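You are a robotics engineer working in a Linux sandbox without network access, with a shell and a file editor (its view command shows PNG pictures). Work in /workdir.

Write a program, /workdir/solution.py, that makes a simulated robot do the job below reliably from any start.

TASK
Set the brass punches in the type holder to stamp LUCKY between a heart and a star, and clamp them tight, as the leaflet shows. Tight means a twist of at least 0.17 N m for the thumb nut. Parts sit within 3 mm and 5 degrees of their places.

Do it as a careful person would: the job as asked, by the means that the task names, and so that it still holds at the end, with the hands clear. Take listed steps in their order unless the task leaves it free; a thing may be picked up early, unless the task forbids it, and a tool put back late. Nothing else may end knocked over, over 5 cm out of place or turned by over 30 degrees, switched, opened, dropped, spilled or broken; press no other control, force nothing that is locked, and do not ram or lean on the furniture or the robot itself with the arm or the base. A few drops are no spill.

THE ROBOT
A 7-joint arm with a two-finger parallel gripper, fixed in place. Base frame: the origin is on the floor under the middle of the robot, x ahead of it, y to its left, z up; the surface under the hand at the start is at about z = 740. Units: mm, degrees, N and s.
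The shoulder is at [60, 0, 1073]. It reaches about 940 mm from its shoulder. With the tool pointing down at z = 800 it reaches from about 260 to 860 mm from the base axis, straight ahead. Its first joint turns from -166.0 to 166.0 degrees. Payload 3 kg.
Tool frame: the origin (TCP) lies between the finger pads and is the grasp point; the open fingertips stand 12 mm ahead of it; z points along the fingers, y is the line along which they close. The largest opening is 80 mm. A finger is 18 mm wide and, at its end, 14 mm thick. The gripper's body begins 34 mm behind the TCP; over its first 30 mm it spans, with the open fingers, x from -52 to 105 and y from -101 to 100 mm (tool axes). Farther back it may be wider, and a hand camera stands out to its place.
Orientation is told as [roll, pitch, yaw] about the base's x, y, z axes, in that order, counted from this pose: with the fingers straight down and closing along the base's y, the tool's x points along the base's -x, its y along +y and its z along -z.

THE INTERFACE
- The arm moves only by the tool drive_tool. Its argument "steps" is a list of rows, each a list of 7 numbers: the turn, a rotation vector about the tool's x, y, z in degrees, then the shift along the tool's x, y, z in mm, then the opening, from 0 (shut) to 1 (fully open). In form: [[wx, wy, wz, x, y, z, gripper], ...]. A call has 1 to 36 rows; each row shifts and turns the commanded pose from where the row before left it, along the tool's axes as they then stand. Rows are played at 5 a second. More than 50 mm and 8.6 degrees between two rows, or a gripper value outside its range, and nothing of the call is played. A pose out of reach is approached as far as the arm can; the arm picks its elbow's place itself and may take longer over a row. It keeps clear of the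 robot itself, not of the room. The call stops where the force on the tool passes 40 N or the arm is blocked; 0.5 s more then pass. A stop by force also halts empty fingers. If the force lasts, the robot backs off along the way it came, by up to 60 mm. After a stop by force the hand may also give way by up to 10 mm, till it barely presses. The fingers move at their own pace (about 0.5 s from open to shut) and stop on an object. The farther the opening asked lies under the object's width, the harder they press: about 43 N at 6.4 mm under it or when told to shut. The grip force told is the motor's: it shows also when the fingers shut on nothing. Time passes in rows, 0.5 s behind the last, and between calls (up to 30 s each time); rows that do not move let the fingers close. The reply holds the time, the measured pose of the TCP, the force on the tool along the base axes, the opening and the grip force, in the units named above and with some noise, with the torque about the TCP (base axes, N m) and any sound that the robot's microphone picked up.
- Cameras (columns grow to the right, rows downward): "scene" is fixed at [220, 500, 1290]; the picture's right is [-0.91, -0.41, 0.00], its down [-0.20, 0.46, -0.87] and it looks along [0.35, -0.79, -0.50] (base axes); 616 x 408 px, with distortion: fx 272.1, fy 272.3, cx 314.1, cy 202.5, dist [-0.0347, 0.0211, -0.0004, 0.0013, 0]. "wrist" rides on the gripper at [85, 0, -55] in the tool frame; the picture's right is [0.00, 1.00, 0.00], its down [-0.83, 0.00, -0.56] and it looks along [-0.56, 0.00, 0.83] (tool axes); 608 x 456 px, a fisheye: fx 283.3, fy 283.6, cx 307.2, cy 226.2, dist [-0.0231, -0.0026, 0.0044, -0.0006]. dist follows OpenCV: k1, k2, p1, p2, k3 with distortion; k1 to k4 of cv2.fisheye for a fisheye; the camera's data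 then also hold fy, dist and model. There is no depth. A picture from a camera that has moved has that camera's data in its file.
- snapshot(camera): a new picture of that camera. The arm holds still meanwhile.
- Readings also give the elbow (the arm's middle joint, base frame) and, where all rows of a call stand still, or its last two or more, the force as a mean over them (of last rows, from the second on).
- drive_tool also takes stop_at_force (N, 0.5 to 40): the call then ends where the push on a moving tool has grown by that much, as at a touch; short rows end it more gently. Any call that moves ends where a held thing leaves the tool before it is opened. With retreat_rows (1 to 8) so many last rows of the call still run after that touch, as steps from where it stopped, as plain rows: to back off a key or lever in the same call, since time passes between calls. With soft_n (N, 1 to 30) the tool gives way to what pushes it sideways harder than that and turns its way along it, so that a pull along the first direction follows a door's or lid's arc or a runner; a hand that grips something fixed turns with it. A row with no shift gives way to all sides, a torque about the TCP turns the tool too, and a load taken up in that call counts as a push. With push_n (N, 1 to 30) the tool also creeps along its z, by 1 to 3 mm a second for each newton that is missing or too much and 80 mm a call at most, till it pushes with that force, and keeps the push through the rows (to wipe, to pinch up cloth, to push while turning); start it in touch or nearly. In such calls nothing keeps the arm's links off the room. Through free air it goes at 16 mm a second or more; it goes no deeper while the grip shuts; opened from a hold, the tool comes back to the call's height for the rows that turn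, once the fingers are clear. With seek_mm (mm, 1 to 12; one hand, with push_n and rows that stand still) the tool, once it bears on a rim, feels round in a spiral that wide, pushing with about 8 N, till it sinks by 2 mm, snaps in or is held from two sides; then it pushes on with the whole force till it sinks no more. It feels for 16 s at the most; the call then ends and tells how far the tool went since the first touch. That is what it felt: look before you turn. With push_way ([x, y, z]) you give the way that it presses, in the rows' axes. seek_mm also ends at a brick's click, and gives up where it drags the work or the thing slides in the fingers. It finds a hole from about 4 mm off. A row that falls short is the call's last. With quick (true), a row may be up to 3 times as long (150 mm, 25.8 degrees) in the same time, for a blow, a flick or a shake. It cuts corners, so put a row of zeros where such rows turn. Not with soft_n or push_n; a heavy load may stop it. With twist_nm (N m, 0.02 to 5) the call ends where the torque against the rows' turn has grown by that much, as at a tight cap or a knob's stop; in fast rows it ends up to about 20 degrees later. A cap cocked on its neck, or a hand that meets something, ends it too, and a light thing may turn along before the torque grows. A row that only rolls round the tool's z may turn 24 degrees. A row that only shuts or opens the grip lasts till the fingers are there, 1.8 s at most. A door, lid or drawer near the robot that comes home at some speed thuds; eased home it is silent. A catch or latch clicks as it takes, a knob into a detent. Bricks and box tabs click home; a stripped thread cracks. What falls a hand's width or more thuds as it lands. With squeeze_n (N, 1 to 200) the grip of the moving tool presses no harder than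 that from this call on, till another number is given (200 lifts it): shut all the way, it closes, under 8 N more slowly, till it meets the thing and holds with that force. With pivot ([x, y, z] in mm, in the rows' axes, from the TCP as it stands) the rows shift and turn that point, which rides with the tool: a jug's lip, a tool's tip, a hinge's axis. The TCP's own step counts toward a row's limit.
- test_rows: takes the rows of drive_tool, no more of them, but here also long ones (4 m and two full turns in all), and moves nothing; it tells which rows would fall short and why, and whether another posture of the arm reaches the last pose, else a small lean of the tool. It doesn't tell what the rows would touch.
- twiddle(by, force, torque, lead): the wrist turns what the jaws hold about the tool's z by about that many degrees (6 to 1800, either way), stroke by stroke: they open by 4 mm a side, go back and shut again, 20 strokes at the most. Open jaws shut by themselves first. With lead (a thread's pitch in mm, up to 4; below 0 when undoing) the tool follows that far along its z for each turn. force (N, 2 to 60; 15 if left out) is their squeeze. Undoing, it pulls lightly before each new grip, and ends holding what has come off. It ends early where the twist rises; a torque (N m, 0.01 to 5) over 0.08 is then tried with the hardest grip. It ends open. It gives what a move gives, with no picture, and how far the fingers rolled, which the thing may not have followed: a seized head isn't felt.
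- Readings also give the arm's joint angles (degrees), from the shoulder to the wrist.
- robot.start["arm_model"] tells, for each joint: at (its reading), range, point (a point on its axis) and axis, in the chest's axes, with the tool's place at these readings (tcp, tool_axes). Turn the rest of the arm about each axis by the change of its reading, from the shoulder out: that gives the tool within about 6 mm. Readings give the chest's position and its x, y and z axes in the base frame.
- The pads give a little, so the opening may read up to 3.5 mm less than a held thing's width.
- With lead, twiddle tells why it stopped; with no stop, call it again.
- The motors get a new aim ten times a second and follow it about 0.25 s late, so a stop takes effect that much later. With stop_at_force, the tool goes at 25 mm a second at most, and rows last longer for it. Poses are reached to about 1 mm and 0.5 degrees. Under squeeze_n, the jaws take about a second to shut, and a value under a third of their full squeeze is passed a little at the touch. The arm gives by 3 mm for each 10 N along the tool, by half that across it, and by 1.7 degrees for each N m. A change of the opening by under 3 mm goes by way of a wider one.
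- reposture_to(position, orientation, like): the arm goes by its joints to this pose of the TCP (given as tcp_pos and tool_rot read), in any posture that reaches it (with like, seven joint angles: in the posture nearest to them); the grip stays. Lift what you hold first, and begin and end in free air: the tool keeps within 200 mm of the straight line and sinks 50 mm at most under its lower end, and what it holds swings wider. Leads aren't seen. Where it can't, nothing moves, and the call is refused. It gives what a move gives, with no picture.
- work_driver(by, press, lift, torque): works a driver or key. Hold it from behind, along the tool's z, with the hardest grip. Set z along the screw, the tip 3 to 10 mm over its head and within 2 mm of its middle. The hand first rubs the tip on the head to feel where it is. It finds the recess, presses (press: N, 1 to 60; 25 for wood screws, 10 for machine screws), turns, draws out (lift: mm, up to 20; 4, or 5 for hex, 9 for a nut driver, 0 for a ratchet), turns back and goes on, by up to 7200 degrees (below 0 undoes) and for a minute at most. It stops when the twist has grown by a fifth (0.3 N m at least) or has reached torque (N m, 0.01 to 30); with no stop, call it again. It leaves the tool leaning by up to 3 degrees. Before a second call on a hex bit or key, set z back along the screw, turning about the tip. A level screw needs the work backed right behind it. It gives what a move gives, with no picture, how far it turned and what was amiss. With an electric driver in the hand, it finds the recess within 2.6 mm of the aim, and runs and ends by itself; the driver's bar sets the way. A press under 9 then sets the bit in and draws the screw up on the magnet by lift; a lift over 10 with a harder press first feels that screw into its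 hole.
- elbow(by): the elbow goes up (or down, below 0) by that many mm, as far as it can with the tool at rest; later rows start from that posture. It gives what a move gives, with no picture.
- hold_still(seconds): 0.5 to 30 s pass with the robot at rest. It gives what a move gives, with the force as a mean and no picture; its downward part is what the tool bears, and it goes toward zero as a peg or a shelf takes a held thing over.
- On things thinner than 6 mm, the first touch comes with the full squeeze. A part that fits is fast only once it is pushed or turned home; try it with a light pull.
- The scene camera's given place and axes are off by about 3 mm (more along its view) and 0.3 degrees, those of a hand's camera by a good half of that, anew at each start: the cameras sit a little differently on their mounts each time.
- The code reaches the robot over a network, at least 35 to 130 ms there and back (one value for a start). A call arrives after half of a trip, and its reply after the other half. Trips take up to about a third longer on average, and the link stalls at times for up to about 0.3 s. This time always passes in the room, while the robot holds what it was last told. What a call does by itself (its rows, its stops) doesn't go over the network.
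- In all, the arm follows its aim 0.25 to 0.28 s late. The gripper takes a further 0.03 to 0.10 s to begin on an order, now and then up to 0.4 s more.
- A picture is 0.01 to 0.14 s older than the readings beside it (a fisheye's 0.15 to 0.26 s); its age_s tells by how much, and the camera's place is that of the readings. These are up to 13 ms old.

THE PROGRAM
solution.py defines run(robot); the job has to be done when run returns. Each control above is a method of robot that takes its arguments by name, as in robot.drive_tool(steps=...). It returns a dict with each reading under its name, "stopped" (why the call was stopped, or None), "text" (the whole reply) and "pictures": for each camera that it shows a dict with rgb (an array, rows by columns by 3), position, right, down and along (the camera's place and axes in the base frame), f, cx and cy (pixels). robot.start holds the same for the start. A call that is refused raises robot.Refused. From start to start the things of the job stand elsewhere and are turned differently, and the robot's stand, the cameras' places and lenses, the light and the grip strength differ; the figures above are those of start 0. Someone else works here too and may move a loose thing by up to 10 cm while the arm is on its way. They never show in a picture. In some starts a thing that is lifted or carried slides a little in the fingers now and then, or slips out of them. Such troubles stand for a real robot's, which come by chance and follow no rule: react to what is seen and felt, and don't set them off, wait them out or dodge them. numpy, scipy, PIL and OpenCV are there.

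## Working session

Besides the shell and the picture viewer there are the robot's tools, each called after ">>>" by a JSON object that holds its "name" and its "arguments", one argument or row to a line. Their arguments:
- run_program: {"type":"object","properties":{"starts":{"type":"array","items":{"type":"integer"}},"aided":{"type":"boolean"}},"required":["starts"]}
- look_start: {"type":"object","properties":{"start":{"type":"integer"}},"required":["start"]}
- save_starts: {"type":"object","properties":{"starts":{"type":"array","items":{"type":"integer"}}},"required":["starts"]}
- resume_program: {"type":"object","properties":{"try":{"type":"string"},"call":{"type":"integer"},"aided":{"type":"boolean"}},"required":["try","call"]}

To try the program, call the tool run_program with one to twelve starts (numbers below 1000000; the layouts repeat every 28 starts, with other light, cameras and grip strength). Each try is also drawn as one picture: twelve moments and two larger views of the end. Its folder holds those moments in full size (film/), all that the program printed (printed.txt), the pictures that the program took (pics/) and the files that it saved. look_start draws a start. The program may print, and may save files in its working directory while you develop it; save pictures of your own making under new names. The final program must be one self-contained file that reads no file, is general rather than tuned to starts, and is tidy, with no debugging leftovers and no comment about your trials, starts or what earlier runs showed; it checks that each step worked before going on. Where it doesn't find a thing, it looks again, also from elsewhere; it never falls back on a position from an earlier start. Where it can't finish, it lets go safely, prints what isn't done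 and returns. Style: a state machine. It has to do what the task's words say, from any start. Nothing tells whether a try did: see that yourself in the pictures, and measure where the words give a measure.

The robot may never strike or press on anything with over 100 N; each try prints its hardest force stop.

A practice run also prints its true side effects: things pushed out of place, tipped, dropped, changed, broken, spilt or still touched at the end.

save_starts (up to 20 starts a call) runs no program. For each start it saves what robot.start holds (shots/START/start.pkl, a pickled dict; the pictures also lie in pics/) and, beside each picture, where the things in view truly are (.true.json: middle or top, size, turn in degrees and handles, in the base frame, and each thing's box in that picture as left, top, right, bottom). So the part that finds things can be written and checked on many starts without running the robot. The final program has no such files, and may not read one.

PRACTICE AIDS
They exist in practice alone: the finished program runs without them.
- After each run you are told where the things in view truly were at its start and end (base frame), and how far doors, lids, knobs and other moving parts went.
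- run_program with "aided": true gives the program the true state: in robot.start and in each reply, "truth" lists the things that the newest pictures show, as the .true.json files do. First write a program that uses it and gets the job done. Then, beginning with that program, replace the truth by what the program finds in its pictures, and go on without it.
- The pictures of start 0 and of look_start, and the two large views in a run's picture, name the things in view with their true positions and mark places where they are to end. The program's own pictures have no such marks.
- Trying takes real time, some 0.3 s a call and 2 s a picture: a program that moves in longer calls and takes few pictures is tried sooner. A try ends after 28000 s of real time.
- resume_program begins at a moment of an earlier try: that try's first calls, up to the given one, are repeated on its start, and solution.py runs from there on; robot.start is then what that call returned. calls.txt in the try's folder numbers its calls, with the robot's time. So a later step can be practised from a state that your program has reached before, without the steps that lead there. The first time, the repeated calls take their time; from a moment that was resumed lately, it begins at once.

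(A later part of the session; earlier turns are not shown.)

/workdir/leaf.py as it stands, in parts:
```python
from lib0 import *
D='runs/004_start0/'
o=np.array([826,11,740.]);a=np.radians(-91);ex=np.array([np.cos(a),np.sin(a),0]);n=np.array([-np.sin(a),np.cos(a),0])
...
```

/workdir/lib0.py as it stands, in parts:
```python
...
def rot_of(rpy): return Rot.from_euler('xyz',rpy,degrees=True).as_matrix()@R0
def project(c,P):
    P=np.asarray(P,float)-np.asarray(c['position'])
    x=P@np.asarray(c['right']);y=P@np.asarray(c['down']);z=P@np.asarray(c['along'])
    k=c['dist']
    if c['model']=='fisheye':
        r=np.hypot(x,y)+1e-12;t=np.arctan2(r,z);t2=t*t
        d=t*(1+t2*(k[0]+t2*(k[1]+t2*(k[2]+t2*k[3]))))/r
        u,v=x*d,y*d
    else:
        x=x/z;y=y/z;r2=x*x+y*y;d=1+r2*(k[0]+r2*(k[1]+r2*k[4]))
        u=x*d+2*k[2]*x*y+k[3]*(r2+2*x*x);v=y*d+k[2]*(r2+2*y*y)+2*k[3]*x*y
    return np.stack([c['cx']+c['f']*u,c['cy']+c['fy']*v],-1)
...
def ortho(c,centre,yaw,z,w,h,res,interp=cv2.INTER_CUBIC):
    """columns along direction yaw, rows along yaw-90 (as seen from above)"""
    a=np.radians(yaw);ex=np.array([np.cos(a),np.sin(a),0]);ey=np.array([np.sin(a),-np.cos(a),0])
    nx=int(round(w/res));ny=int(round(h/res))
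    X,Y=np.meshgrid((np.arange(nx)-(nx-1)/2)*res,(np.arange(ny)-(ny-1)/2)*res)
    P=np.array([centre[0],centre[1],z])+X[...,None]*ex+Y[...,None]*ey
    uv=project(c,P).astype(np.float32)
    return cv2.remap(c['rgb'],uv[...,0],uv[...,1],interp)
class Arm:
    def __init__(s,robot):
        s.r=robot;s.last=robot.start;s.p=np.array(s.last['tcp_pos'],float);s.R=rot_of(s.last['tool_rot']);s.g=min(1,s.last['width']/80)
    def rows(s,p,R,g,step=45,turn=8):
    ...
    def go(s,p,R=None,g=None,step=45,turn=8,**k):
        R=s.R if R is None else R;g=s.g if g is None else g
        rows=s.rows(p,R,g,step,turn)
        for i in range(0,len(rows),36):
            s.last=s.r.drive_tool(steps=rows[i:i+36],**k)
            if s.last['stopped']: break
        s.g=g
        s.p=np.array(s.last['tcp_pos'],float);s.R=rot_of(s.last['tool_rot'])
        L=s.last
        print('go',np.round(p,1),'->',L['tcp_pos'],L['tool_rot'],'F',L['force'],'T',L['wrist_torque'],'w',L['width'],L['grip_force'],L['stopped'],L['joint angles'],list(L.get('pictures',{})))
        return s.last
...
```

View /workdir/pics/a.png

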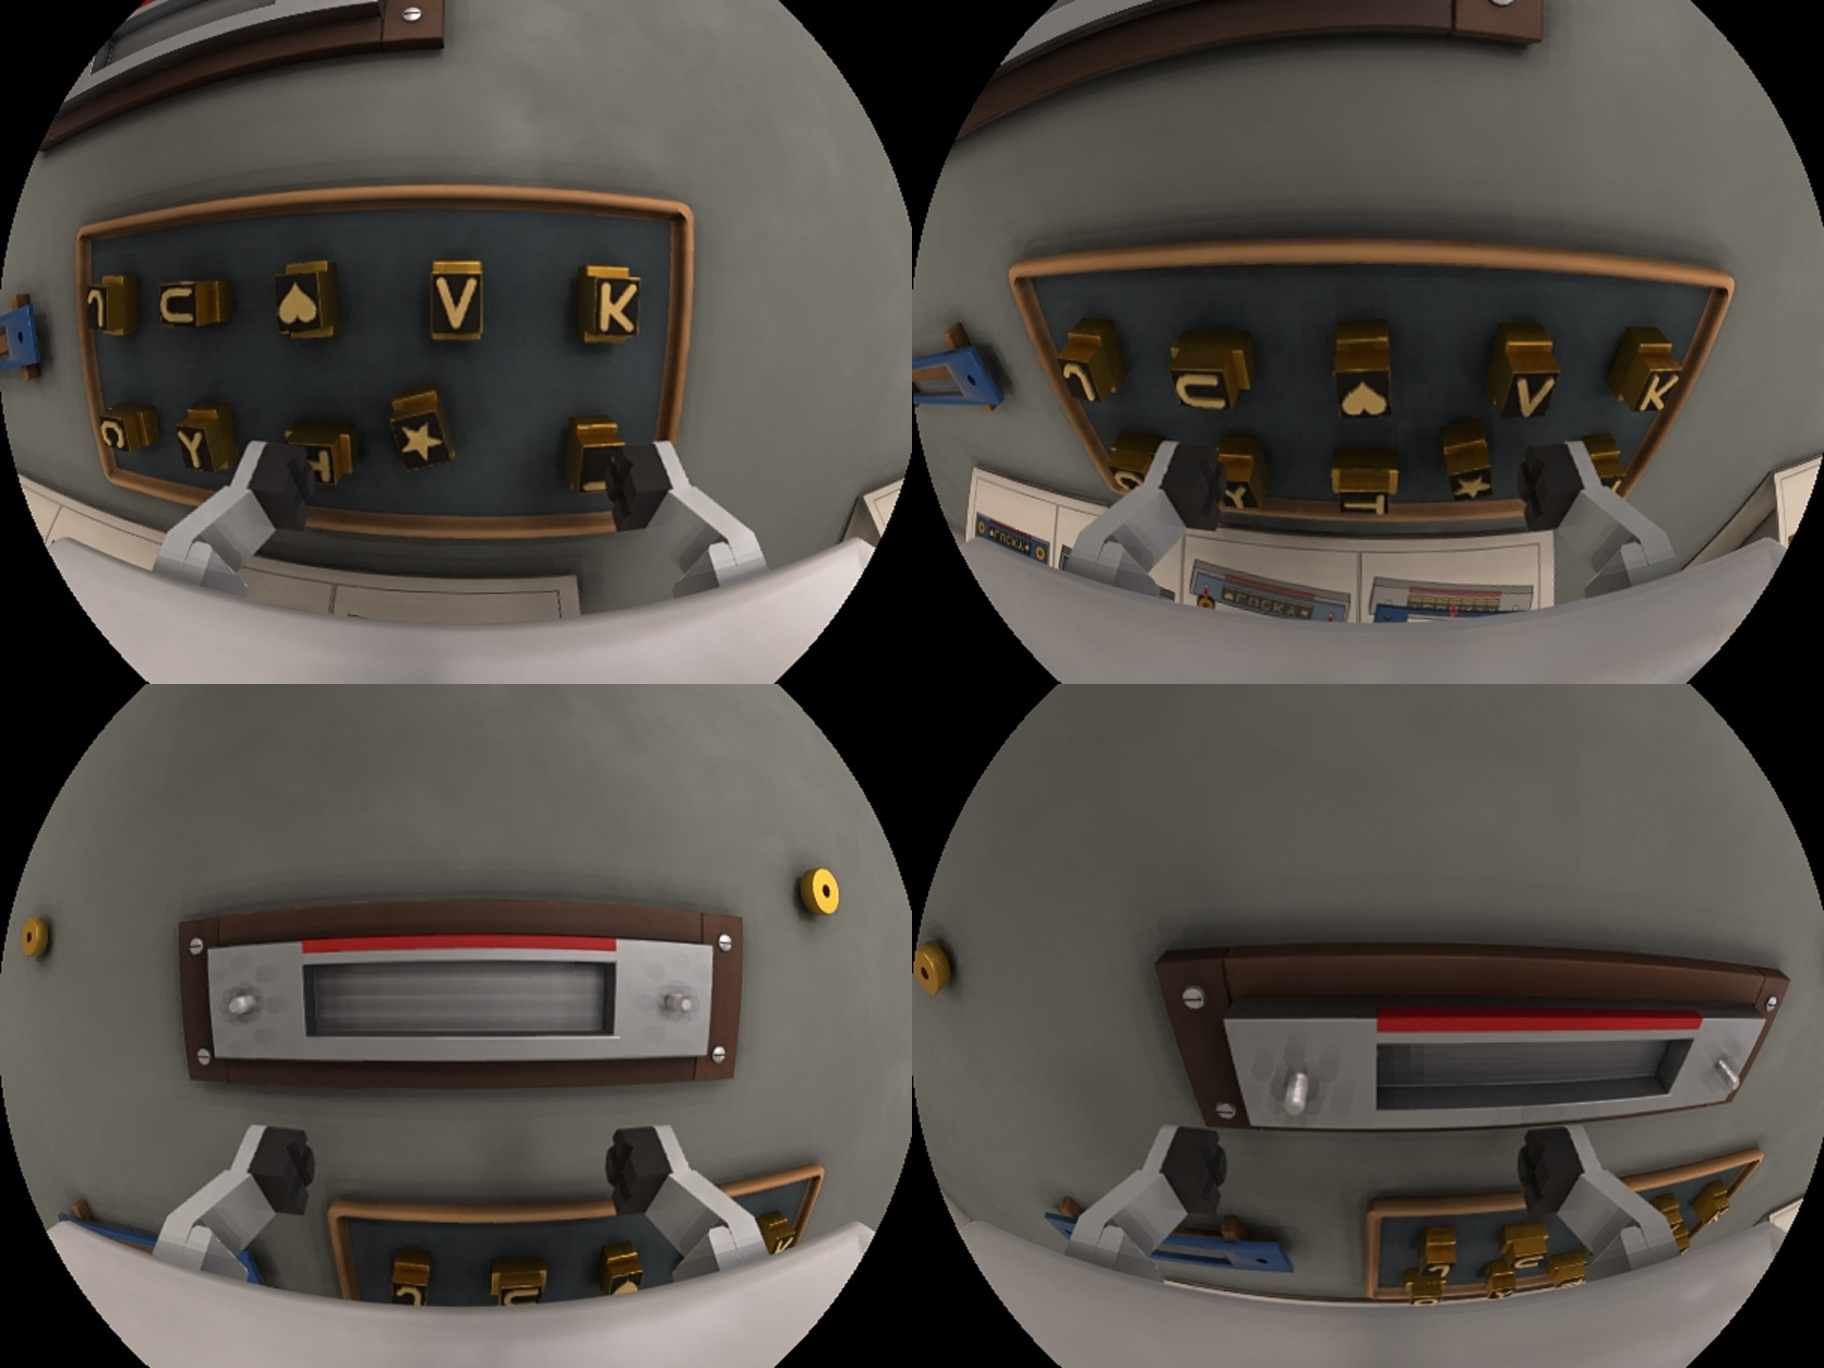

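View /workdir/pics/b.png

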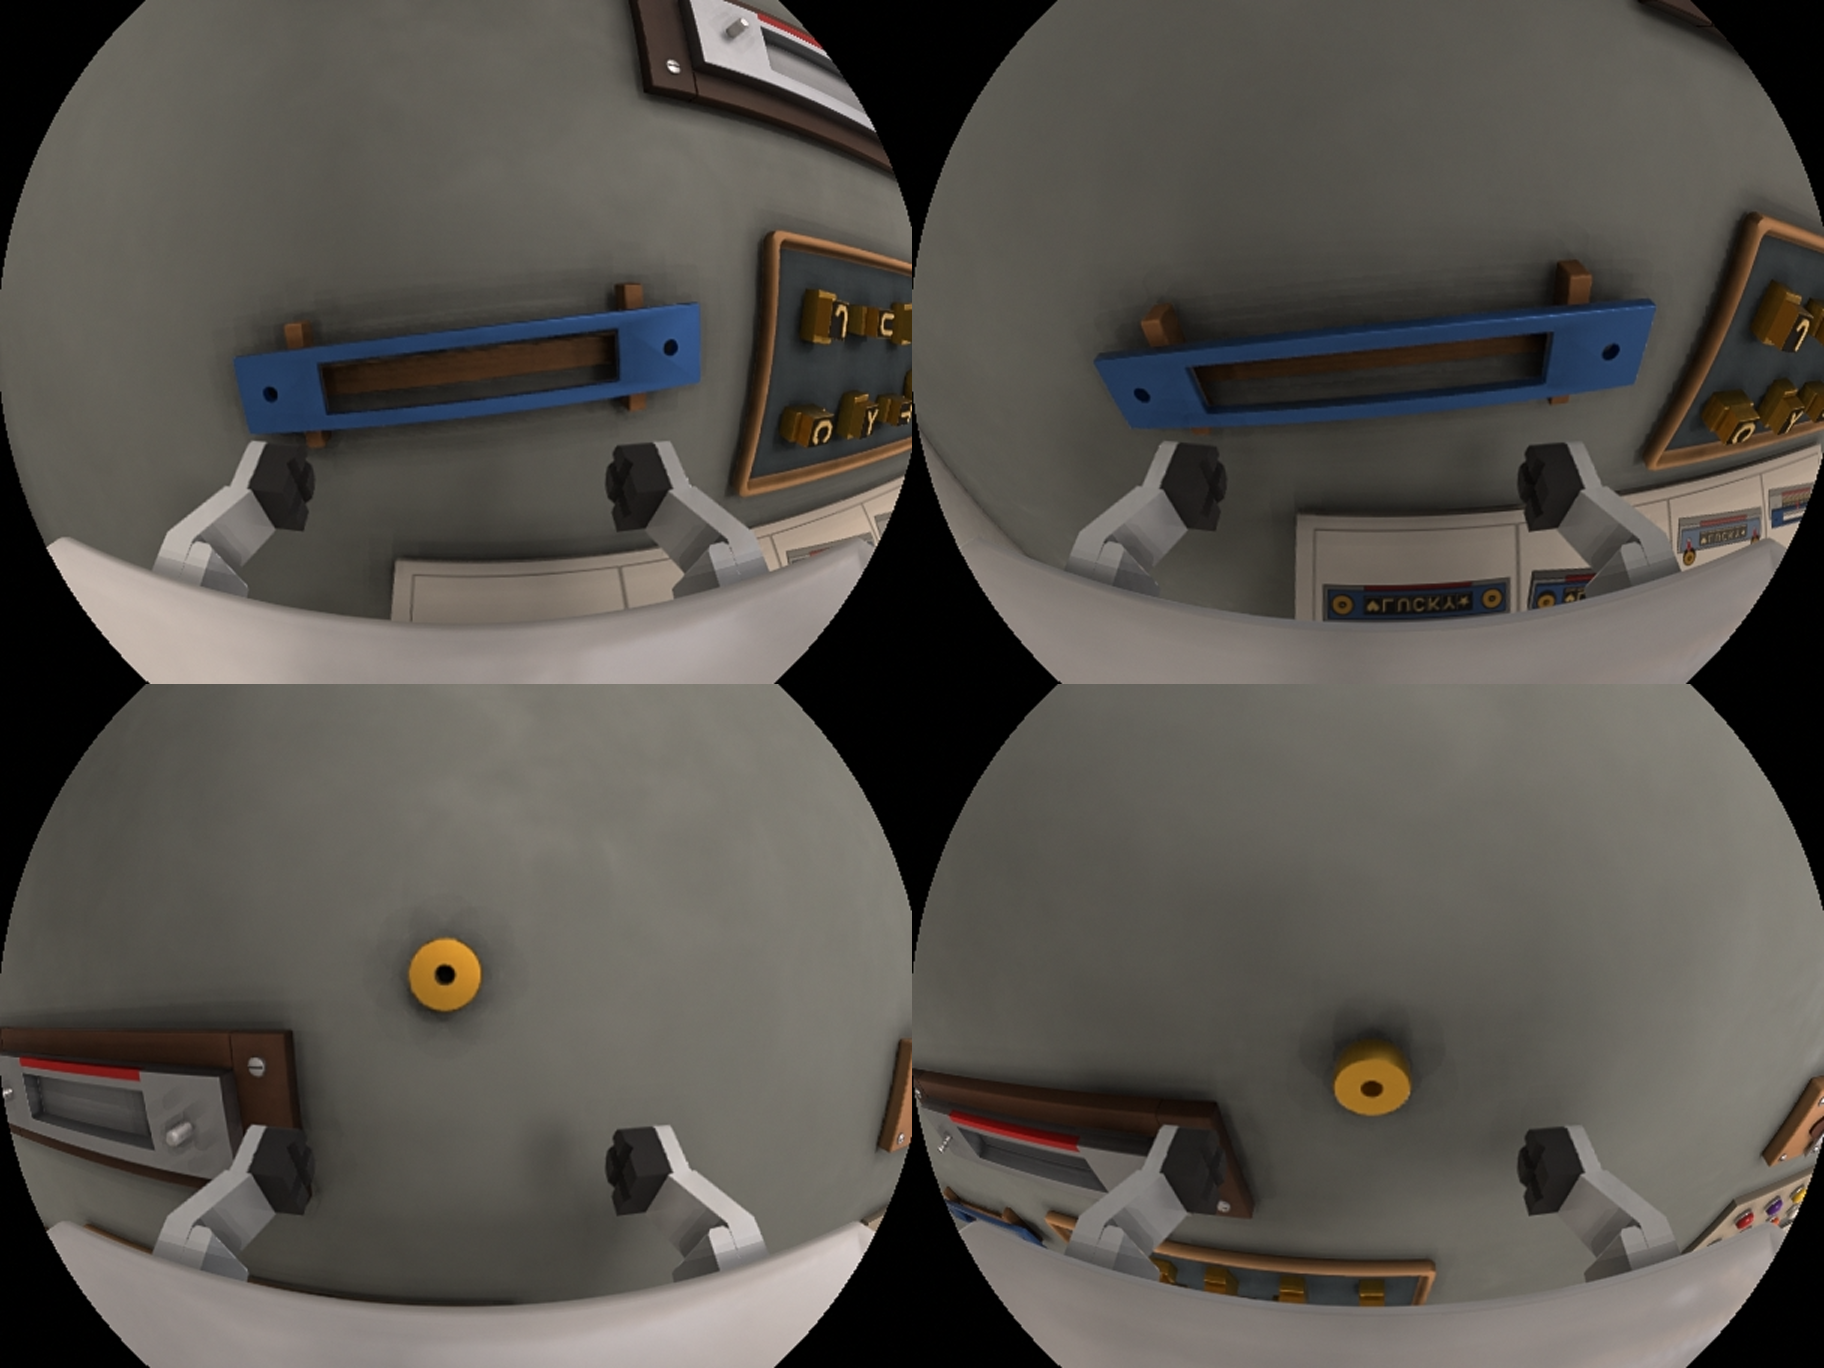

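```bash
cd /workdir; cat > m1.py <<'E'
from lib0 import *
D='runs/004_start0/'
L=lambda n:pickle.load(open(D+n+'.pkl','rb'))['pictures']['wrist']
def grid(im,res,step=10):
    im=np.ascontiguousarray(im[...,::-1]);h,w=im.shape[:2]
    for k in range(-30,31):
        x=int(round((w-1)/2+k*step/res));y=int(round((h-1)/2+k*step/res))
        if 0<=x<w: cv2.line(im,(x,0),(x,12),(0,255,0),1);cv2.putText(im,str(k*step),(x-10,24),0,.35,(0,255,0))
        if 0<=y<h: cv2.line(im,(0,y),(12,y),(0,255,0),1);cv2.putText(im,str(-k*step),(14,y+4),0,.35,(0,255,0))
    return im
if __name__=='__main__':
    r=.15
    ims=[grid(ortho(L(n),[570,40],-90,757,260,70,r),r) for n in ('holder','holderb')]+[grid(ortho(L('keeper'),[726,-162],-84,757,260,60,r),r)]
    cv2.imwrite('pics/a.png',np.vstack(ims))
    for n in ('holder','holderb','holderc','keeper','trayb'):
        d=pickle.load(open(D+n+'.pkl','rb'));c=d['pictures']['wrist'];R=rot_of(d['tool_rot'])
        print(d['tcp_pos'],d['tool_rot'],R.T@(c['position']-d['tcp_pos']),R.T@c['along'],R.T@c['right'],c['age_s'])
    print(d['text'], d.keys())
E
python3 m1.py
```

```text
Traceback (most recent call last):
  File "/workdir/m1.py", line 16, in <module>
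    d=pickle.load(open(D+n+'.pkl','rb'));c=d['pictures']['wrist'];R=rot_of(d['tool_rot'])
                                                                           ~^^^^^^^^^^^^
KeyError: 'tool_rot'
```

View /workdir/pics/a.png

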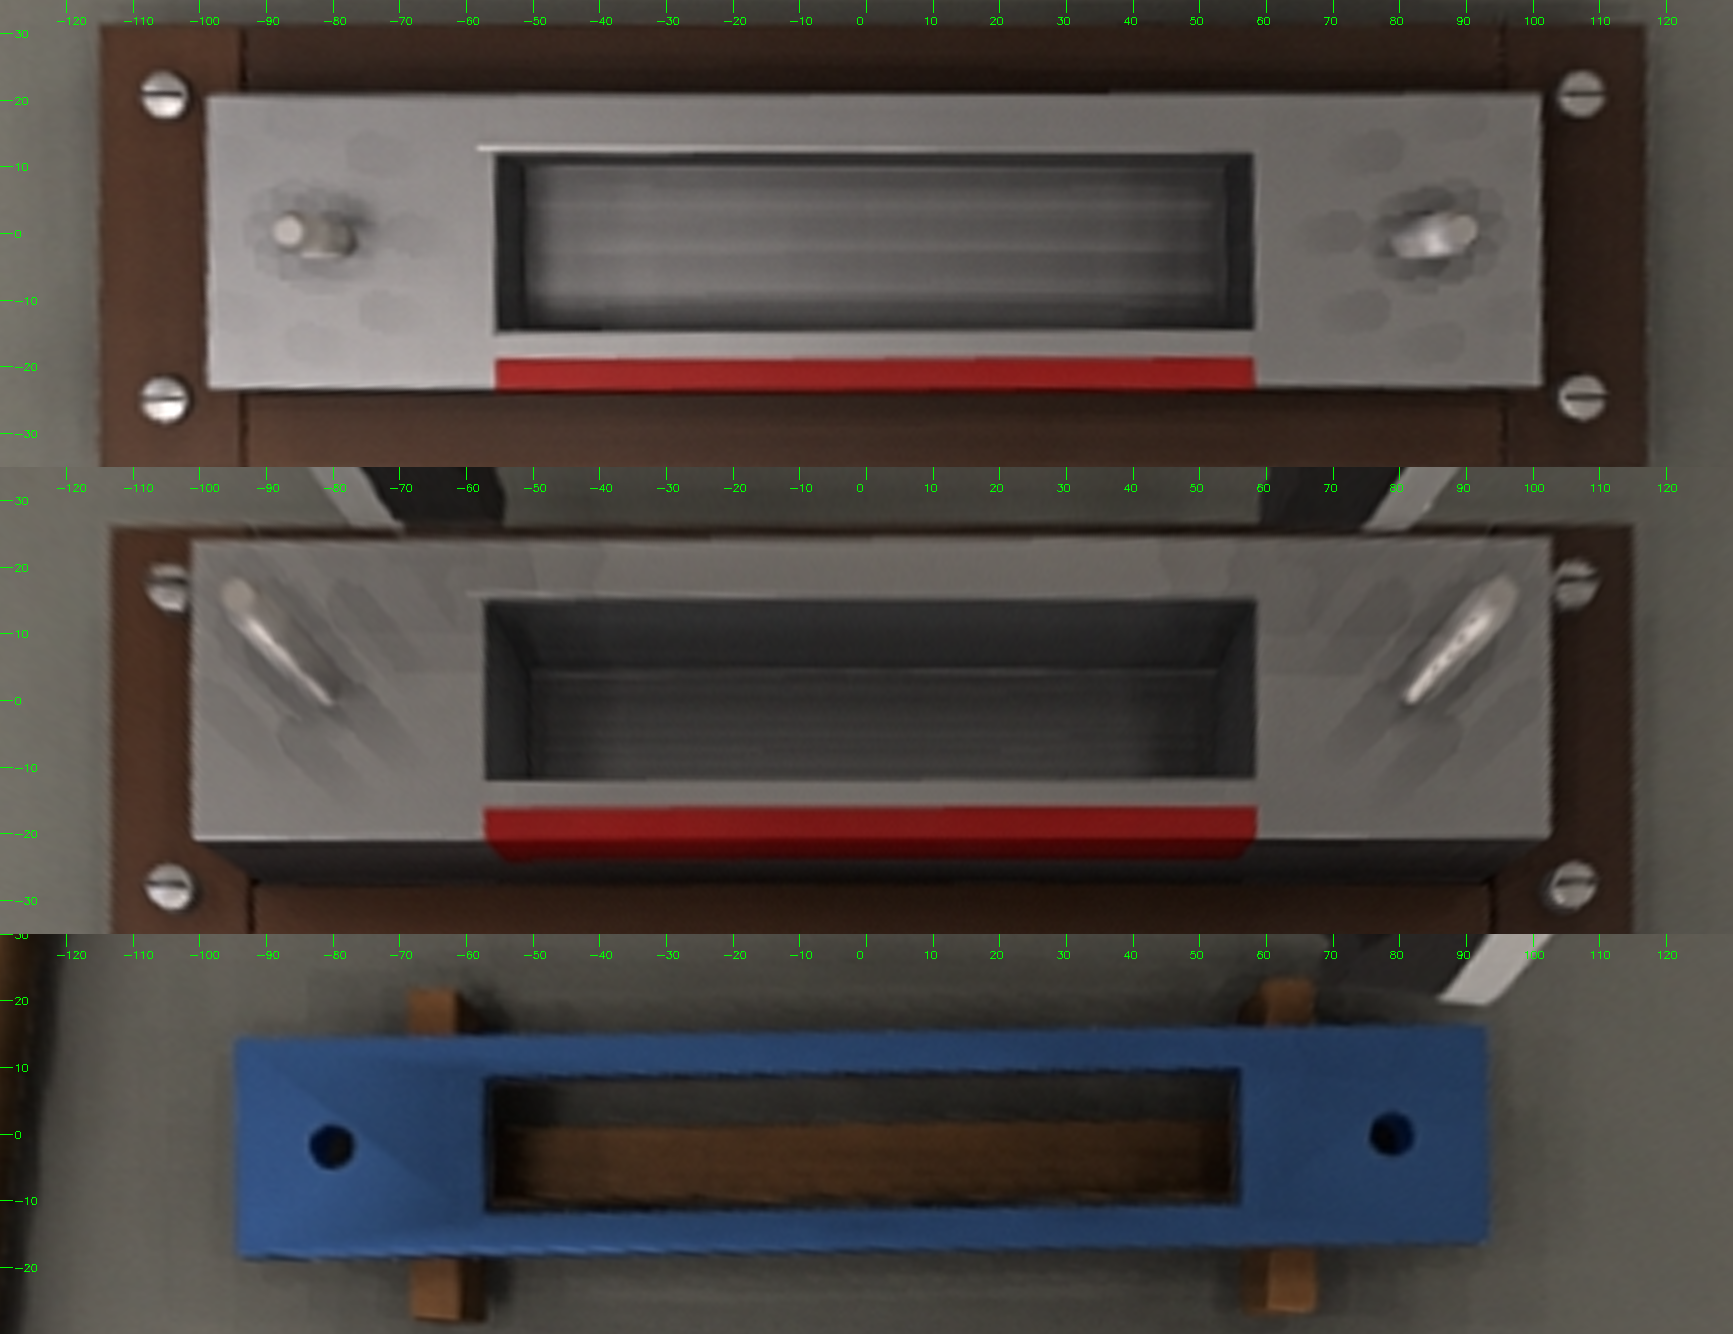

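```bash
cd /workdir; python3 -c "
from m1 import *
d=pickle.load(open(D+'tray1.pkl','rb'));print(d.keys(),d['text'])
a=L('tray1')['rgb'][160:360,150:450,::-1];b=L('trayb')['rgb'][200:400,150:450,::-1]
im=cv2.resize(np.vstack([a,b]),None,fx=4,fy=4,interpolation=cv2.INTER_CUBIC)
cv2.imwrite('pics/a.png',(255*(im/255.)**.6).astype(np.uint8))
"
cat lib0.py > solution.py; cat >> solution.py <<'E'
class Arm2(Arm):
    def go(s,p,R=None,g=None,step=45,turn=8,**k):
        R=s.R if R is None else R
        r=Arm.go(s,p,R,g,step,turn,**k)
        if not r['stopped']: s.p=np.array(p,float);s.R=R
        return r
    def still(s,n=1):
        L=s.last=s.r.drive_tool(steps=[[0,0,0,0,0,0,s.g]]*n)
        print('   still',L['clock'],L['tcp_pos'],L['tool_rot'],L['force'],L['wrist_torque'])
    def snap(s,name,cam='wrist'):
        r=s.r.snapshot(camera=cam);r['last']=s.last
        pickle.dump(r,open(name+'.pkl','wb'))
def run(robot):
    a=Arm2(robot)
    i=0
    for p,rpy in (([610,40,850],[0,25,0]),([610,40,790],[0,30,0]),([570,40,850],[0,0,0]),([585,40,800],[0,0,0]),([570,40,850],[0,0,90]),([570,90,800],[0,0,90]),([570,0,800],[0,0,90]),([570,40,850],[0,0,180]),([540,40,800],[0,0,180]),([570,40,850],[0,0,45]),([570,40,850],[0,0,-90]),([570,-10,800],[0,0,-90]),([570,80,800],[0,0,-90])):
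        a.go(p,rot_of(rpy));a.still();a.still();a.still(3);a.snap(f'cal{i}');i+=1
    for d in ([.2,0,0],[.2,0,0],[.2,0,0],[-.2,0,0],[-.2,0,0],[-.2,0,0],[0,.2,0],[0,.2,0],[0,.2,0],[0,-.2,0],[0,-.2,0],[0,-.2,0],[0,1,0],[0,-1,0],[1,0,0],[-1,0,0],[0,0,1],[0,0,-1],[0,0,10],[0,0,-10]):
        a.go(a.p+d);a.still()
    print(a.last['text'])
    a.go([600,100,830],rot_of([0,0,0]))
    i=0
    for p in ([735,40,790],[735,120,790],[735,195,790],[770,40,800],[770,120,800],[770,195,800]):
        a.go(p,rot_of([0,25 if p[0]<750 else 20,0]));a.still(2);a.snap(f'tr{i}');i+=1
    for p,rpy in (([705,118,790],[0,0,80]),([705,118,790],[0,0,0]),([700,67,790],[0,-20,0]),([705,118,790],[0,0,-80]),([726,-162,800],[0,0,0]),([750,-162,800],[0,25,0])):
        a.go(p,rot_of(rpy));a.still(2);a.snap(f'tr{i}');i+=1
    a.go([600,0,900],rot_of([0,0,0]))
E
```

```text
dict_keys(['stopped', 'text', 'taken', 'truth', 'pictures']) taken
```

View /workdir/pics/a.png

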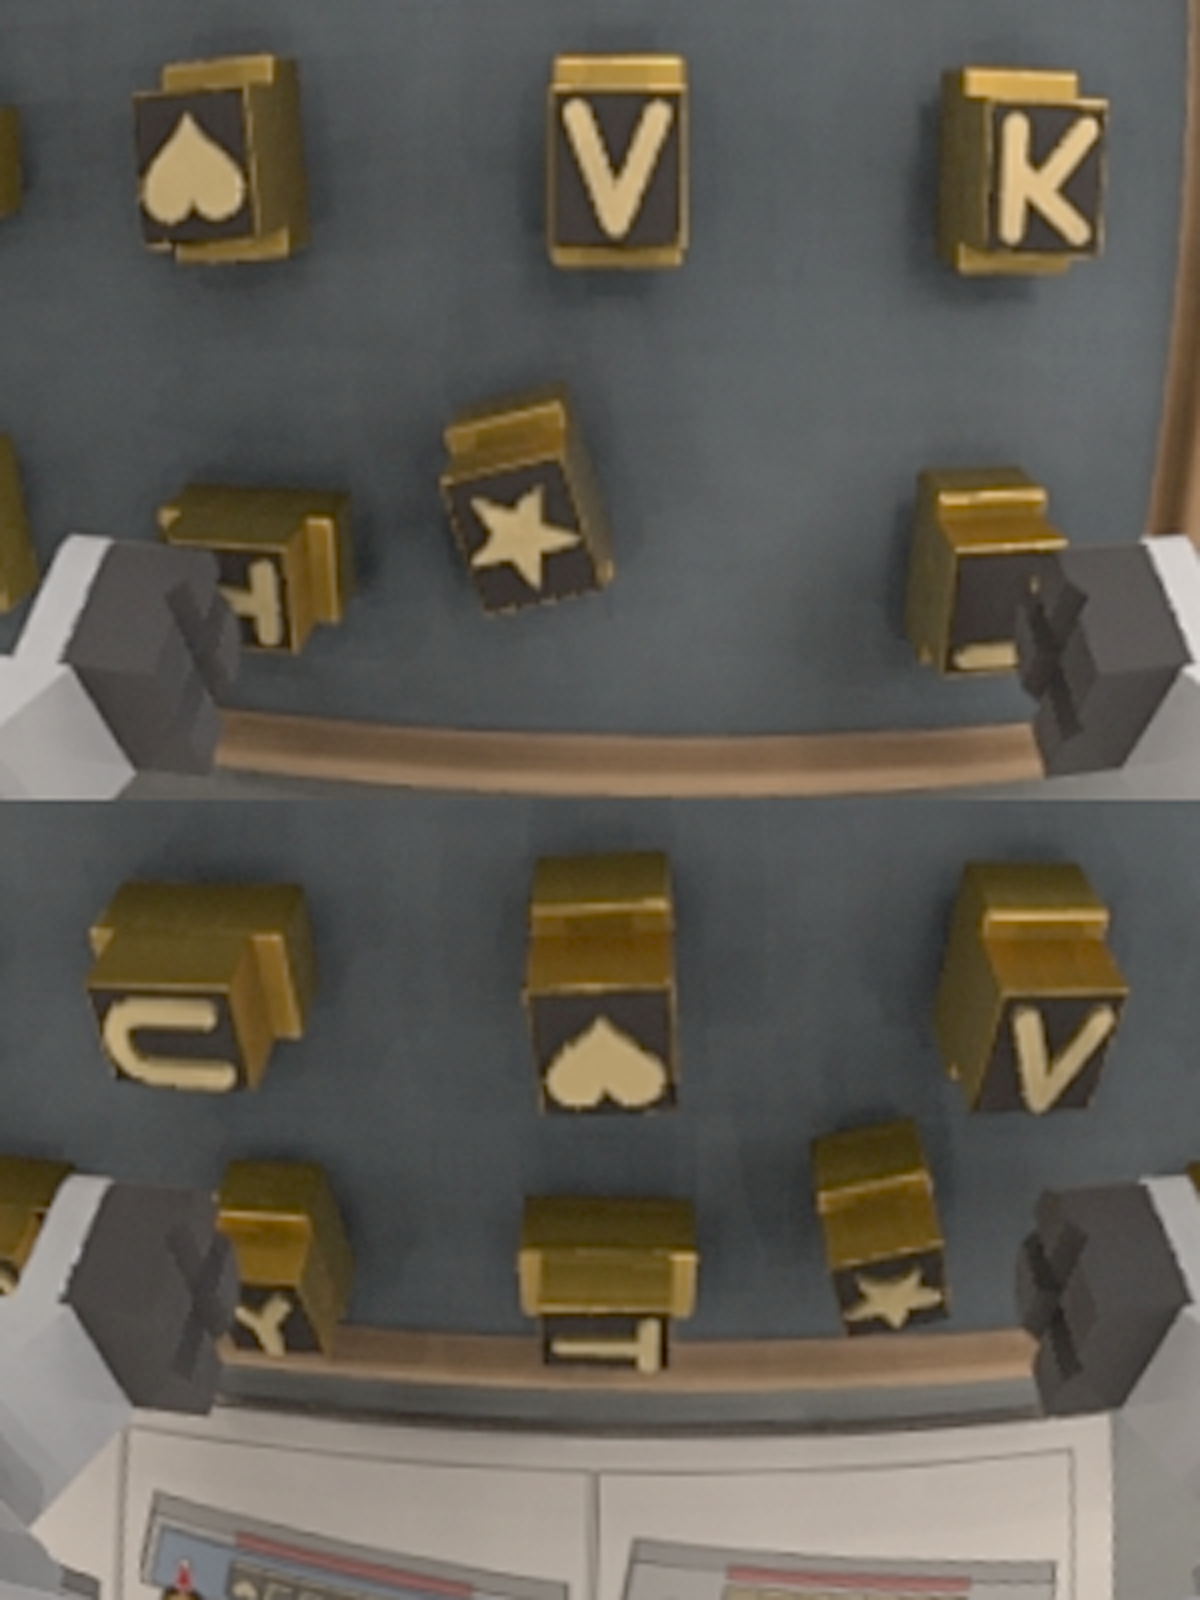

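>>> {"name": "run_program", "arguments": {
  "starts": [0],
  "aided": true
}}

```text
start 0: the program ran to its end; ended at 138 s after 143 calls; force stops 0; side effects: none; picture: runs/005_start0/film.png
truly, at the start (base frame, mm): star punch middle [751.0, 158.0, 756.0], turned -75.0 degrees; letter y punch middle [760.0, 66.0, 756.0], turned 92.0 degrees; letter k punch middle [707.0, 220.0, 756.0], turned -91.0 degrees; letter c punch middle [759.0, 15.0, 756.0], turned 179.0 degrees; letter u punch middle [704.0, 67.0, 756.0], turned -1.0 degrees; letter l punch middle [763.0, 219.0, 756.0], turned 89.0 degrees; heart punch middle [705.0, 118.0, 756.0], turned -87.0 degrees; keeper plate middle [726.0, -162.0, 754.0], turned -84.0 degrees; thumb nut middle [514.0, 222.0, 747.0], turned -24.0 degrees; thumb nut middle [525.0, -220.0, 747.0], turned 124.0 degrees; type holder middle [570.0, 40.0, 756.0], turned -90.0 degrees; keeper rest middle [726.0, -162.0, 746.0], turned -84.0 degrees
truly, at the end (base frame, mm): star punch middle [751.0, 158.0, 756.0], turned -75.0 degrees; letter y punch middle [760.0, 66.0, 756.0], turned 92.0 degrees; letter k punch middle [707.0, 220.0, 756.0], turned -91.0 degrees; letter c punch middle [759.0, 15.0, 756.0], turned 179.0 degrees; letter u punch middle [704.0, 67.0, 756.0], turned -1.0 degrees; letter l punch middle [763.0, 219.0, 756.0], turned 89.0 degrees; heart punch middle [705.0, 118.0, 756.0], turned -87.0 degrees; keeper plate middle [726.0, -162.0, 754.0], turned -84.0 degrees; thumb nut middle [514.0, 222.0, 747.0], turned -24.0 degrees; thumb nut middle [525.0, -220.0, 747.0], turned 124.0 degrees; type holder middle [570.0, 40.0, 756.0], turned -90.0 degrees; letter j punch middle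 [703.0, 16.0, 756.0], turned -96.0 degrees; type tray middle [733.0, 118.0, 745.0], turned -91.0 degrees; keeper rest middle [726.0, -162.0, 746.0], turned -84.0 degrees; letter t punch middle [761.0, 117.0, 756.0], turned -1.0 degrees; letter v punch middle [706.0, 169.0, 756.0], turned 89.0 degrees
0, 0.0] [-0.2, 0.2, -0.2] [0.0, 0.01, -0.02]
go [770  40 800] -> [770.3, 39.2, 798.1] [0.0, 20.2, 0.1] F [-0.7, 0.5, -0.3] T [0.0, 0.01, -0.02] w 79.9 0.1 None [1.4, 65.7, 3.0, 52.0, -1.7, 82.6, 3.5] []
   still 109.5 [769.9, 40.3, 798.0] [-0.1, 20.2, 0.1] [0.5, 0.5, 0.1] [0.0, 0.0, -0.03]
go [770 120 800] -> [771.1, 122.0, 798.8] [-0.3, 20.2, 0.0] F [0.3, -1.0, 0.4] T [0.07, 0.02, -0.03] w 79.9 0.1 None [7.1, 69.9, 4.2, 44.2, -1.1, 86.0, 9.4] []
   still 111.6 [771.0, 122.5, 799.1] [-0.1, 20.2, 0.1] [-0.1, -0.2, -0.6] [-0.02, 0.01, 0.0]
go [770 195 800] -> [769.3, 177.9, 799.0] [-0.1, 20.1, 0.1] F [0.5, 0.5, 0.5] T [0.0, -0.03, -0.02] w 79.9 0.0 None [11.5, 79.6, 5.0, 26.5, -0.5, 93.6, 13.2] []
   still 114.1 [769.4, 177.8, 799.2] [-0.1, 20.1, 0.1] [0.2, 0.2, -0.7] [0.0, 0.02, -0.01]
go [705 118 790] -> [702.6, 101.8, 790.8] [-0.2, 0.0, 80.3] F [0.0, 1.1, 0.4] T [-0.01, 0.0, -0.04] w 79.9 0.1 None [-4.3, 41.9, 14.0, 102.7, -15.7, 37.1, -61.5] []
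   still 118.2 [702.4, 101.8, 790.3] [-0.1, 0.1, 80.0] [0.0, 0.4, 0.1] [0.02, -0.01, -0.02]
go [705 118 790] -> [703.5, 100.4, 789.6] [0.0, -0.2, -0.3] F [-0.4, -0.1, 0.3] T [0.03, 0.02, -0.02] w 79.9 0.0 None [10.0, 41.0, -1.2, 102.9, 1.3, 35.9, 8.3] []
   still 122.2 [703.3, 101.2, 789.4] [0.0, -0.2, 0.0] [-0.6, 1.3, -0.9] [0.01, -0.02, -0.01]
go [700  67 790] -> [698.7, 49.0, 790.4] [0.0, -20.0, 0.2] F [0.8, -0.5, -0.2] T [-0.02, 0.0, -0.02] w 79.9 0.1 None [7.5, 37.5, -2.9, 118.9, -0.3, 3.7, 5.5] []
   still 124.5 [698.7, 48.7, 790.3] [-0.1, -19.9, 0.2] [-0.5, -0.4, -1.0] [0.01, 0.01, 0.0]
go [705 118 790] -> [702.7, 101.9, 790.5] [0.0, 0.1, -80.0] F [0.4, -0.3, -0.4] T [-0.03, 0.02, -0.03] w 79.9 0.2 None [28.6, 43.4, -20.8, 102.0, 23.1, 38.8, 74.7] []
   still 129.0 [702.4, 101.7, 790.1] [0.0, 0.1, -80.0] [0.1, 0.1, 0.5] [-0.05, -0.01, 0.03]
go [ 726 -162  800] -> [725.6, -177.0, 800.5] [0.0, 0.1, 0.3] F [0.2, 0.5, -0.2] T [-0.02, 0.01, 0.0] w 79.9 0.1 None [-8.7, 45.5, -7.2, 92.6, 7.5, 42.5, -19.6] []
   still 133.0 [725.3, -177.4, 800.4] [-0.1, 0.0, 0.0] [0.1, 0.0, -0.2] [-0.01, 0.0, 0.01]
go [ 750 -162  800] -> [748.8, -178.3, 800.0] [0.1, 24.8, 0.0] F [-0.7, 0.3, 0.9] T [-0.01, -0.03, -0.01] w 79.9 0.2 None [-9.7, 74.6, -8.9, 35.8, 2.9, 94.0, -14.3] []
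   still 135.9 [748.8, -178.4, 800.0] [0.1, 24.8, 0.0] [-0.8, 0.5, -0.1] [-0.01, 0.0, 0.01]
go [600   0 900] -> [598.5, -17.3, 901.8] [-0.3, -0.1, 0.1] F [-0.2, -1.0, -1.2] T [0.03, -0.01, 0.03] w 79.9 0.1 None [5.5, 13.0, -7.2, 129.6, 2.1, 37.4, -3.3] []
```

```bash
cd /workdir; head -110 runs/005_start0/printed.txt | sed -E 's/ F \[.*(None)/ \1/' | awk 'NR<=52 && NR%4==3 {next} {print}' | sed -E 's/(still [0-9.]+ \[[^]]*\] \[[^]]*\]).*/\1/' | cut -c1-170
```

```text
go [610  40 850] -> [610.8, 39.5, 847.4] [0.1, 25.2, 0.3] None [6.4, 32.2, -3.1, 104.8, 3.3, 68.2, 1.2] []
   still 3.4 [610.8, 39.4, 847.4] [0.2, 25.1, 0.3]
   still 5.4 [610.8, 39.3, 847.5] [0.2, 25.1, 0.3]
go [610  40 790] -> [608.3, 38.2, 789.0] [0.0, 29.9, 0.2] None [5.9, 41.0, -2.7, 99.7, 3.6, 69.2, 1.0] []
   still 7.3 [608.3, 38.6, 789.2] [0.0, 29.8, 0.2]
   still 9.4 [608.3, 38.5, 789.2] [0.0, 29.8, 0.2]
go [570  40 850] -> [568.9, 40.8, 848.9] [0.2, -0.1, 0.0] None [8.4, 16.1, -3.6, 135.6, 2.4, 28.3, 2.8] []
   still 11.7 [569.3, 40.9, 848.8] [0.1, 0.0, 0.0]
   still 13.8 [569.3, 40.9, 848.8] [0.1, 0.0, 0.0]
go [585  40 800] -> [585.1, 41.1, 797.6] [0.1, 0.1, 0.0] None [7.7, 25.3, -2.8, 131.1, 3.4, 23.8, 2.0] []
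   still 15.7 [584.9, 41.1, 797.7] [0.1, 0.0, 0.0]
   still 17.7 [584.9, 41.1, 797.7] [0.1, 0.0, 0.0]
go [570  40 850] -> [570.5, 40.3, 850.7] [0.0, 0.0, 90.3] None [-10.9, 16.6, 14.6, 135.0, -8.6, 29.1, -79.7] []
   still 21.8 [570.4, 40.3, 850.5] [0.0, 0.0, 90.1]
   still 23.9 [570.4, 40.2, 850.6] [0.0, 0.0, 90.1]
go [570  90 800] -> [571.6, 90.6, 800.2] [0.0, 0.1, 90.1] None [-4.2, 24.9, 12.7, 132.3, -13.4, 24.0, -70.4] []
   still 25.8 [571.5, 90.5, 800.5] [0.0, 0.0, 90.1]
   still 27.9 [571.5, 90.5, 800.5] [0.0, 0.0, 90.1]
go [570   0 800] -> [570.6, 1.8, 801.2] [-0.1, -0.1, 90.3] None [-13.7, 23.7, 12.3, 134.2, -12.3, 22.9, -81.4] []
   still 29.8 [570.8, 1.7, 801.4] [0.0, 0.0, 90.1]
   still 31.8 [570.8, 1.8, 801.4] [0.0, 0.0, 90.1]
go [570  40 850] -> [568.6, 40.9, 851.5] [0.0, 0.0, -179.8] None [-31.3, 19.2, 34.0, 134.8, -21.2, 30.8, -160.6] []
   still 35.9 [568.5, 40.9, 851.8] [0.0, 0.0, -179.9]
   still 37.9 [568.5, 40.9, 851.8] [0.0, 0.0, -179.9]
go [540  40 800] -> [538.2, 40.2, 801.3] [0.0, 0.1, -179.9] None [-27.7, 23.2, 28.2, 139.2, -29.1, 22.6, -154.3] []
   still 39.9 [538.4, 40.0, 801.7] [0.0, 0.0, -179.9]
   still 41.9 [538.3, 40.0, 801.7] [0.0, 0.0, -179.9]
go [570  40 850] -> [570.7, 39.1, 850.5] [0.2, 0.0, 44.7] None [-3.1, 16.2, 7.1, 135.0, -3.7, 29.2, -37.7] []
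   still 46.9 [570.6, 39.2, 850.3] [0.2, 0.0, 44.9]
   still 48.9 [570.7, 39.2, 850.3] [0.2, 0.0, 44.9]
go [570  40 850] -> [569.2, 39.6, 849.5] [0.1, 0.1, -90.1] None [19.2, 16.5, -13.9, 135.4, 8.3, 28.7, 88.5] []
   still 53.9 [569.2, 39.7, 849.6] [0.1, 0.1, -89.8]
   still 55.9 [569.2, 39.7, 849.6] [0.1, 0.1, -89.8]
go [570 -10 800] -> [567.6, -6.6, 800.2] [0.1, 0.2, -89.7] None [13.0, 23.5, -12.1, 134.9, 13.0, 22.5, 79.6] []
   still 57.9 [567.6, -6.8, 800.5] [0.1, 0.1, -89.8]
   still 59.9 [567.6, -6.7, 800.5] [0.1, 0.1, -89.8]
go [570  80 800] -> [568.9, 82.4, 800.0] [0.2, -0.1, -89.9] None [22.3, 24.3, -11.6, 133.3, 11.8, 23.1, 90.7] []
   still 61.8 [568.7, 82.2, 799.9] [0.1, 0.1, -89.7]
   still 63.9 [568.7, 82.1, 799.9] [0.1, 0.1, -89.7]
go [570.2  80.  800. ] -> [569.6, 81.1, 800.0] [0.1, 0.1, -89.8] None [21.9, 24.3, -11.3, 133.3, 12.0, 23.2, 90.2] []
   still 65.6 [569.5, 81.1, 799.9] [0.1, 0.1, -89.8]
go [570.4  80.  800. ] -> [569.4, 81.2, 801.1] [0.1, 0.1, -89.8] None [21.9, 24.2, -11.4, 133.3, 12.0, 23.3, 90.2] []
   still 67.3 [569.4, 81.2, 801.0] [0.1, 0.1, -89.8]
go [570.6  80.  800. ] -> [569.4, 81.3, 801.0] [0.1, 0.1, -89.8] None [21.9, 24.2, -11.4, 133.3, 12.0, 23.3, 90.2] []
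   still 68.9 [569.4, 81.2, 801.0] [0.1, 0.1, -89.8]
go [570.4  80.  800. ] -> [570.6, 80.7, 800.8] [0.1, 0.1, -89.8] None [21.8, 24.3, -11.4, 133.1, 12.0, 23.4, 90.2] []
   still 70.5 [570.7, 80.8, 800.9] [0.1, 0.1, -89.8]
go [570.2  80.  800. ] -> [569.5, 80.6, 800.0] [0.1, 0.1, -89.7] None [21.8, 24.3, -11.4, 133.2, 12.0, 23.2, 90.1] []
   still 72.2 [569.5, 80.6, 800.1] [0.1, 0.1, -89.7]
go [570.  80. 800.] -> [569.5, 80.6, 800.1] [0.1, 0.1, -89.8] None [21.8, 24.3, -11.4, 133.2, 12.0, 23.2, 90.1] []
   still 73.8 [569.5, 80.6, 800.0] [0.1, 0.1, -89.8]
go [570.   80.2 800. ] -> [569.5, 80.6, 800.1] [0.1, 0.1, -89.8] None [21.8, 24.3, -11.4, 133.2, 12.0, 23.2, 90.1] []
   still 75.5 [569.5, 80.6, 800.1] [0.1, 0.1, -89.8]
go [570.   80.4 800. ] -> [569.5, 80.6, 800.1] [0.1, 0.1, -89.8] None [21.8, 24.3, -11.4, 133.2, 12.0, 23.2, 90.1] []
   still 77.1 [569.5, 80.6, 800.1] [0.1, 0.1, -89.8]
go [570.   80.6 800. ] -> [569.5, 80.6, 800.1] [0.1, 0.1, -89.8] None [21.8, 24.3, -11.4, 133.2, 12.0, 23.2, 90.1] []
   still 78.8 [569.5, 80.6, 800.1] [0.1, 0.1, -89.8]
go [570.   80.4 800. ] -> [570.5, 80.8, 801.0] [0.1, 0.1, -89.8] None [21.9, 24.3, -11.4, 133.0, 12.0, 23.4, 90.2] []
   still 80.4 [570.5, 80.8, 801.0] [0.1, 0.1, -89.8]
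go [570.   80.2 800. ] -> [570.5, 80.8, 801.0] [0.1, 0.1, -89.8] None [21.9, 24.3, -11.4, 133.0, 12.0, 23.4, 90.2] []
   still 82.1 [570.6, 80.8, 801.0] [0.1, 0.1, -89.8]
go [570.  80. 800.] -> [570.0, 80.4, 801.1] [0.2, 0.1, -89.7] None [21.8, 24.2, -11.4, 133.2, 12.0, 23.3, 90.1] []
   still 83.7 [569.9, 80.4, 801.1] [0.1, 0.1, -89.8]
go [570.  81. 800.] -> [570.4, 81.8, 801.0] [0.1, 0.1, -89.8] None [22.0, 24.3, -11.4, 133.1, 12.0, 23.4, 90.3] []
   still 85.3 [570.5, 81.8, 801.1] [0.1, 0.1, -89.8]
go [570.  80. 800.] -> [570.0, 80.6, 800.4] [0.1, 0.1, -89.7] None [21.8, 24.3, -11.4, 133.2, 12.0, 23.3, 90.1] []
   still 87.0 [569.8, 80.5, 800.2] [0.1, 0.1, -89.8]
go [571.  80. 800.] -> [571.2, 80.1, 801.3] [0.1, 0.1, -89.8] None [21.8, 24.3, -11.5, 133.0, 12.0, 23.5, 90.1] []
   still 88.6 [571.3, 80.1, 801.3] [0.1, 0.1, -89.8]
go [570.  80. 800.] -> [571.1, 80.8, 801.2] [0.1, 0.1, -89.8] None [21.9, 24.3, -11.4, 133.0, 12.0, 23.4, 90.2] []
   still 90.3 [571.1, 80.8, 801.2] [0.1, 0.1, -89.8]
go [570.  80. 801.] -> [570.1, 80.4, 801.4] [0.1, 0.1, -89.8] None [21.9, 24.2, -11.4, 133.2, 12.0, 23.3, 90.1] []
   still 91.9 [570.0, 80.5, 801.3] [0.1, 0.1, -89.8]
go [570.  80. 800.] -> [570.0, 80.5, 800.0] [0.1, 0.1, -89.7] None [21.8, 24.4, -11.4, 133.2, 12.1, 23.2, 90.1] []
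   still 93.5 [569.9, 80.5, 800.0] [0.1, 0.1, -89.8]
go [570.  80. 810.] -> [571.3, 79.5, 808.9] [0.1, 0.1, -89.8] None [22.1, 23.2, -11.9, 133.2, 11.5, 24.3, 90.4] []
   still 95.2 [570.7, 79.5, 809.7] [0.1, 0.1, -89.8]
go [570.  80. 800.] -> [570.2, 80.0, 799.7] [0.1, 0.1, -89.7] None [21.8, 24.4, -11.4, 133.1, 12.1, 23.2, 90.0] []
   still 96.8 [570.1, 79.9, 799.8] [0.1, 0.1, -89.8]
clock: 96.8
tcp_pos: [570.1, 79.9, 799.8]
tool_rot: [0.1, 0.1, -89.8]
force: [-0.5, 0.1, 0.0]
mean force: [0.12, -0.08, 0.34]
wrist_torque: [0.0, 0.02, -0.02]
width: 79.9
grip_force: 0.0
joint angles: [21.8, 24.4, -11.4, 133.1, 12.1, 23.2, 90.0]
elbow: [257.0, 62.8, 1326.8]
joints allow a turn about the tool's z of: [60.0, -350.0]
chest position: [-0.2, 0.1, 1072.9]
chest axes: [[1.0, 0.0, 0.0], [0.0, 1.0, 0.0], [0.0, 0.0, 1.0]]
go [600 100 830] -> [599.4, 100.0, 830.6] [-0.1, 0.2, 0.1] None [5.6, 23.2, 4.7, 127.3, -3.9, 29.8, 13.1] []
go [735  40 790] -> [733.7, 37.3, 791.1] [-0.1, 25.1, 0.0] None [0.8, 60.7, 3.4, 62.4, -1.7, 82.0, 3.7] []
   still 102.4 [734.0, 37.7, 791.3] [-0.2, 25.0, 0.0]
go [735 120 790] -> [734.1, 121.3, 790.4] [-0.4, 24.9, -0.1] None [6.4, 63.4, 4.9, 57.6, -0.7, 83.8, 9.8] []
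   still 104.5 [733.8, 121.5, 790.3] [-0.2, 25.0, 0.0]
```

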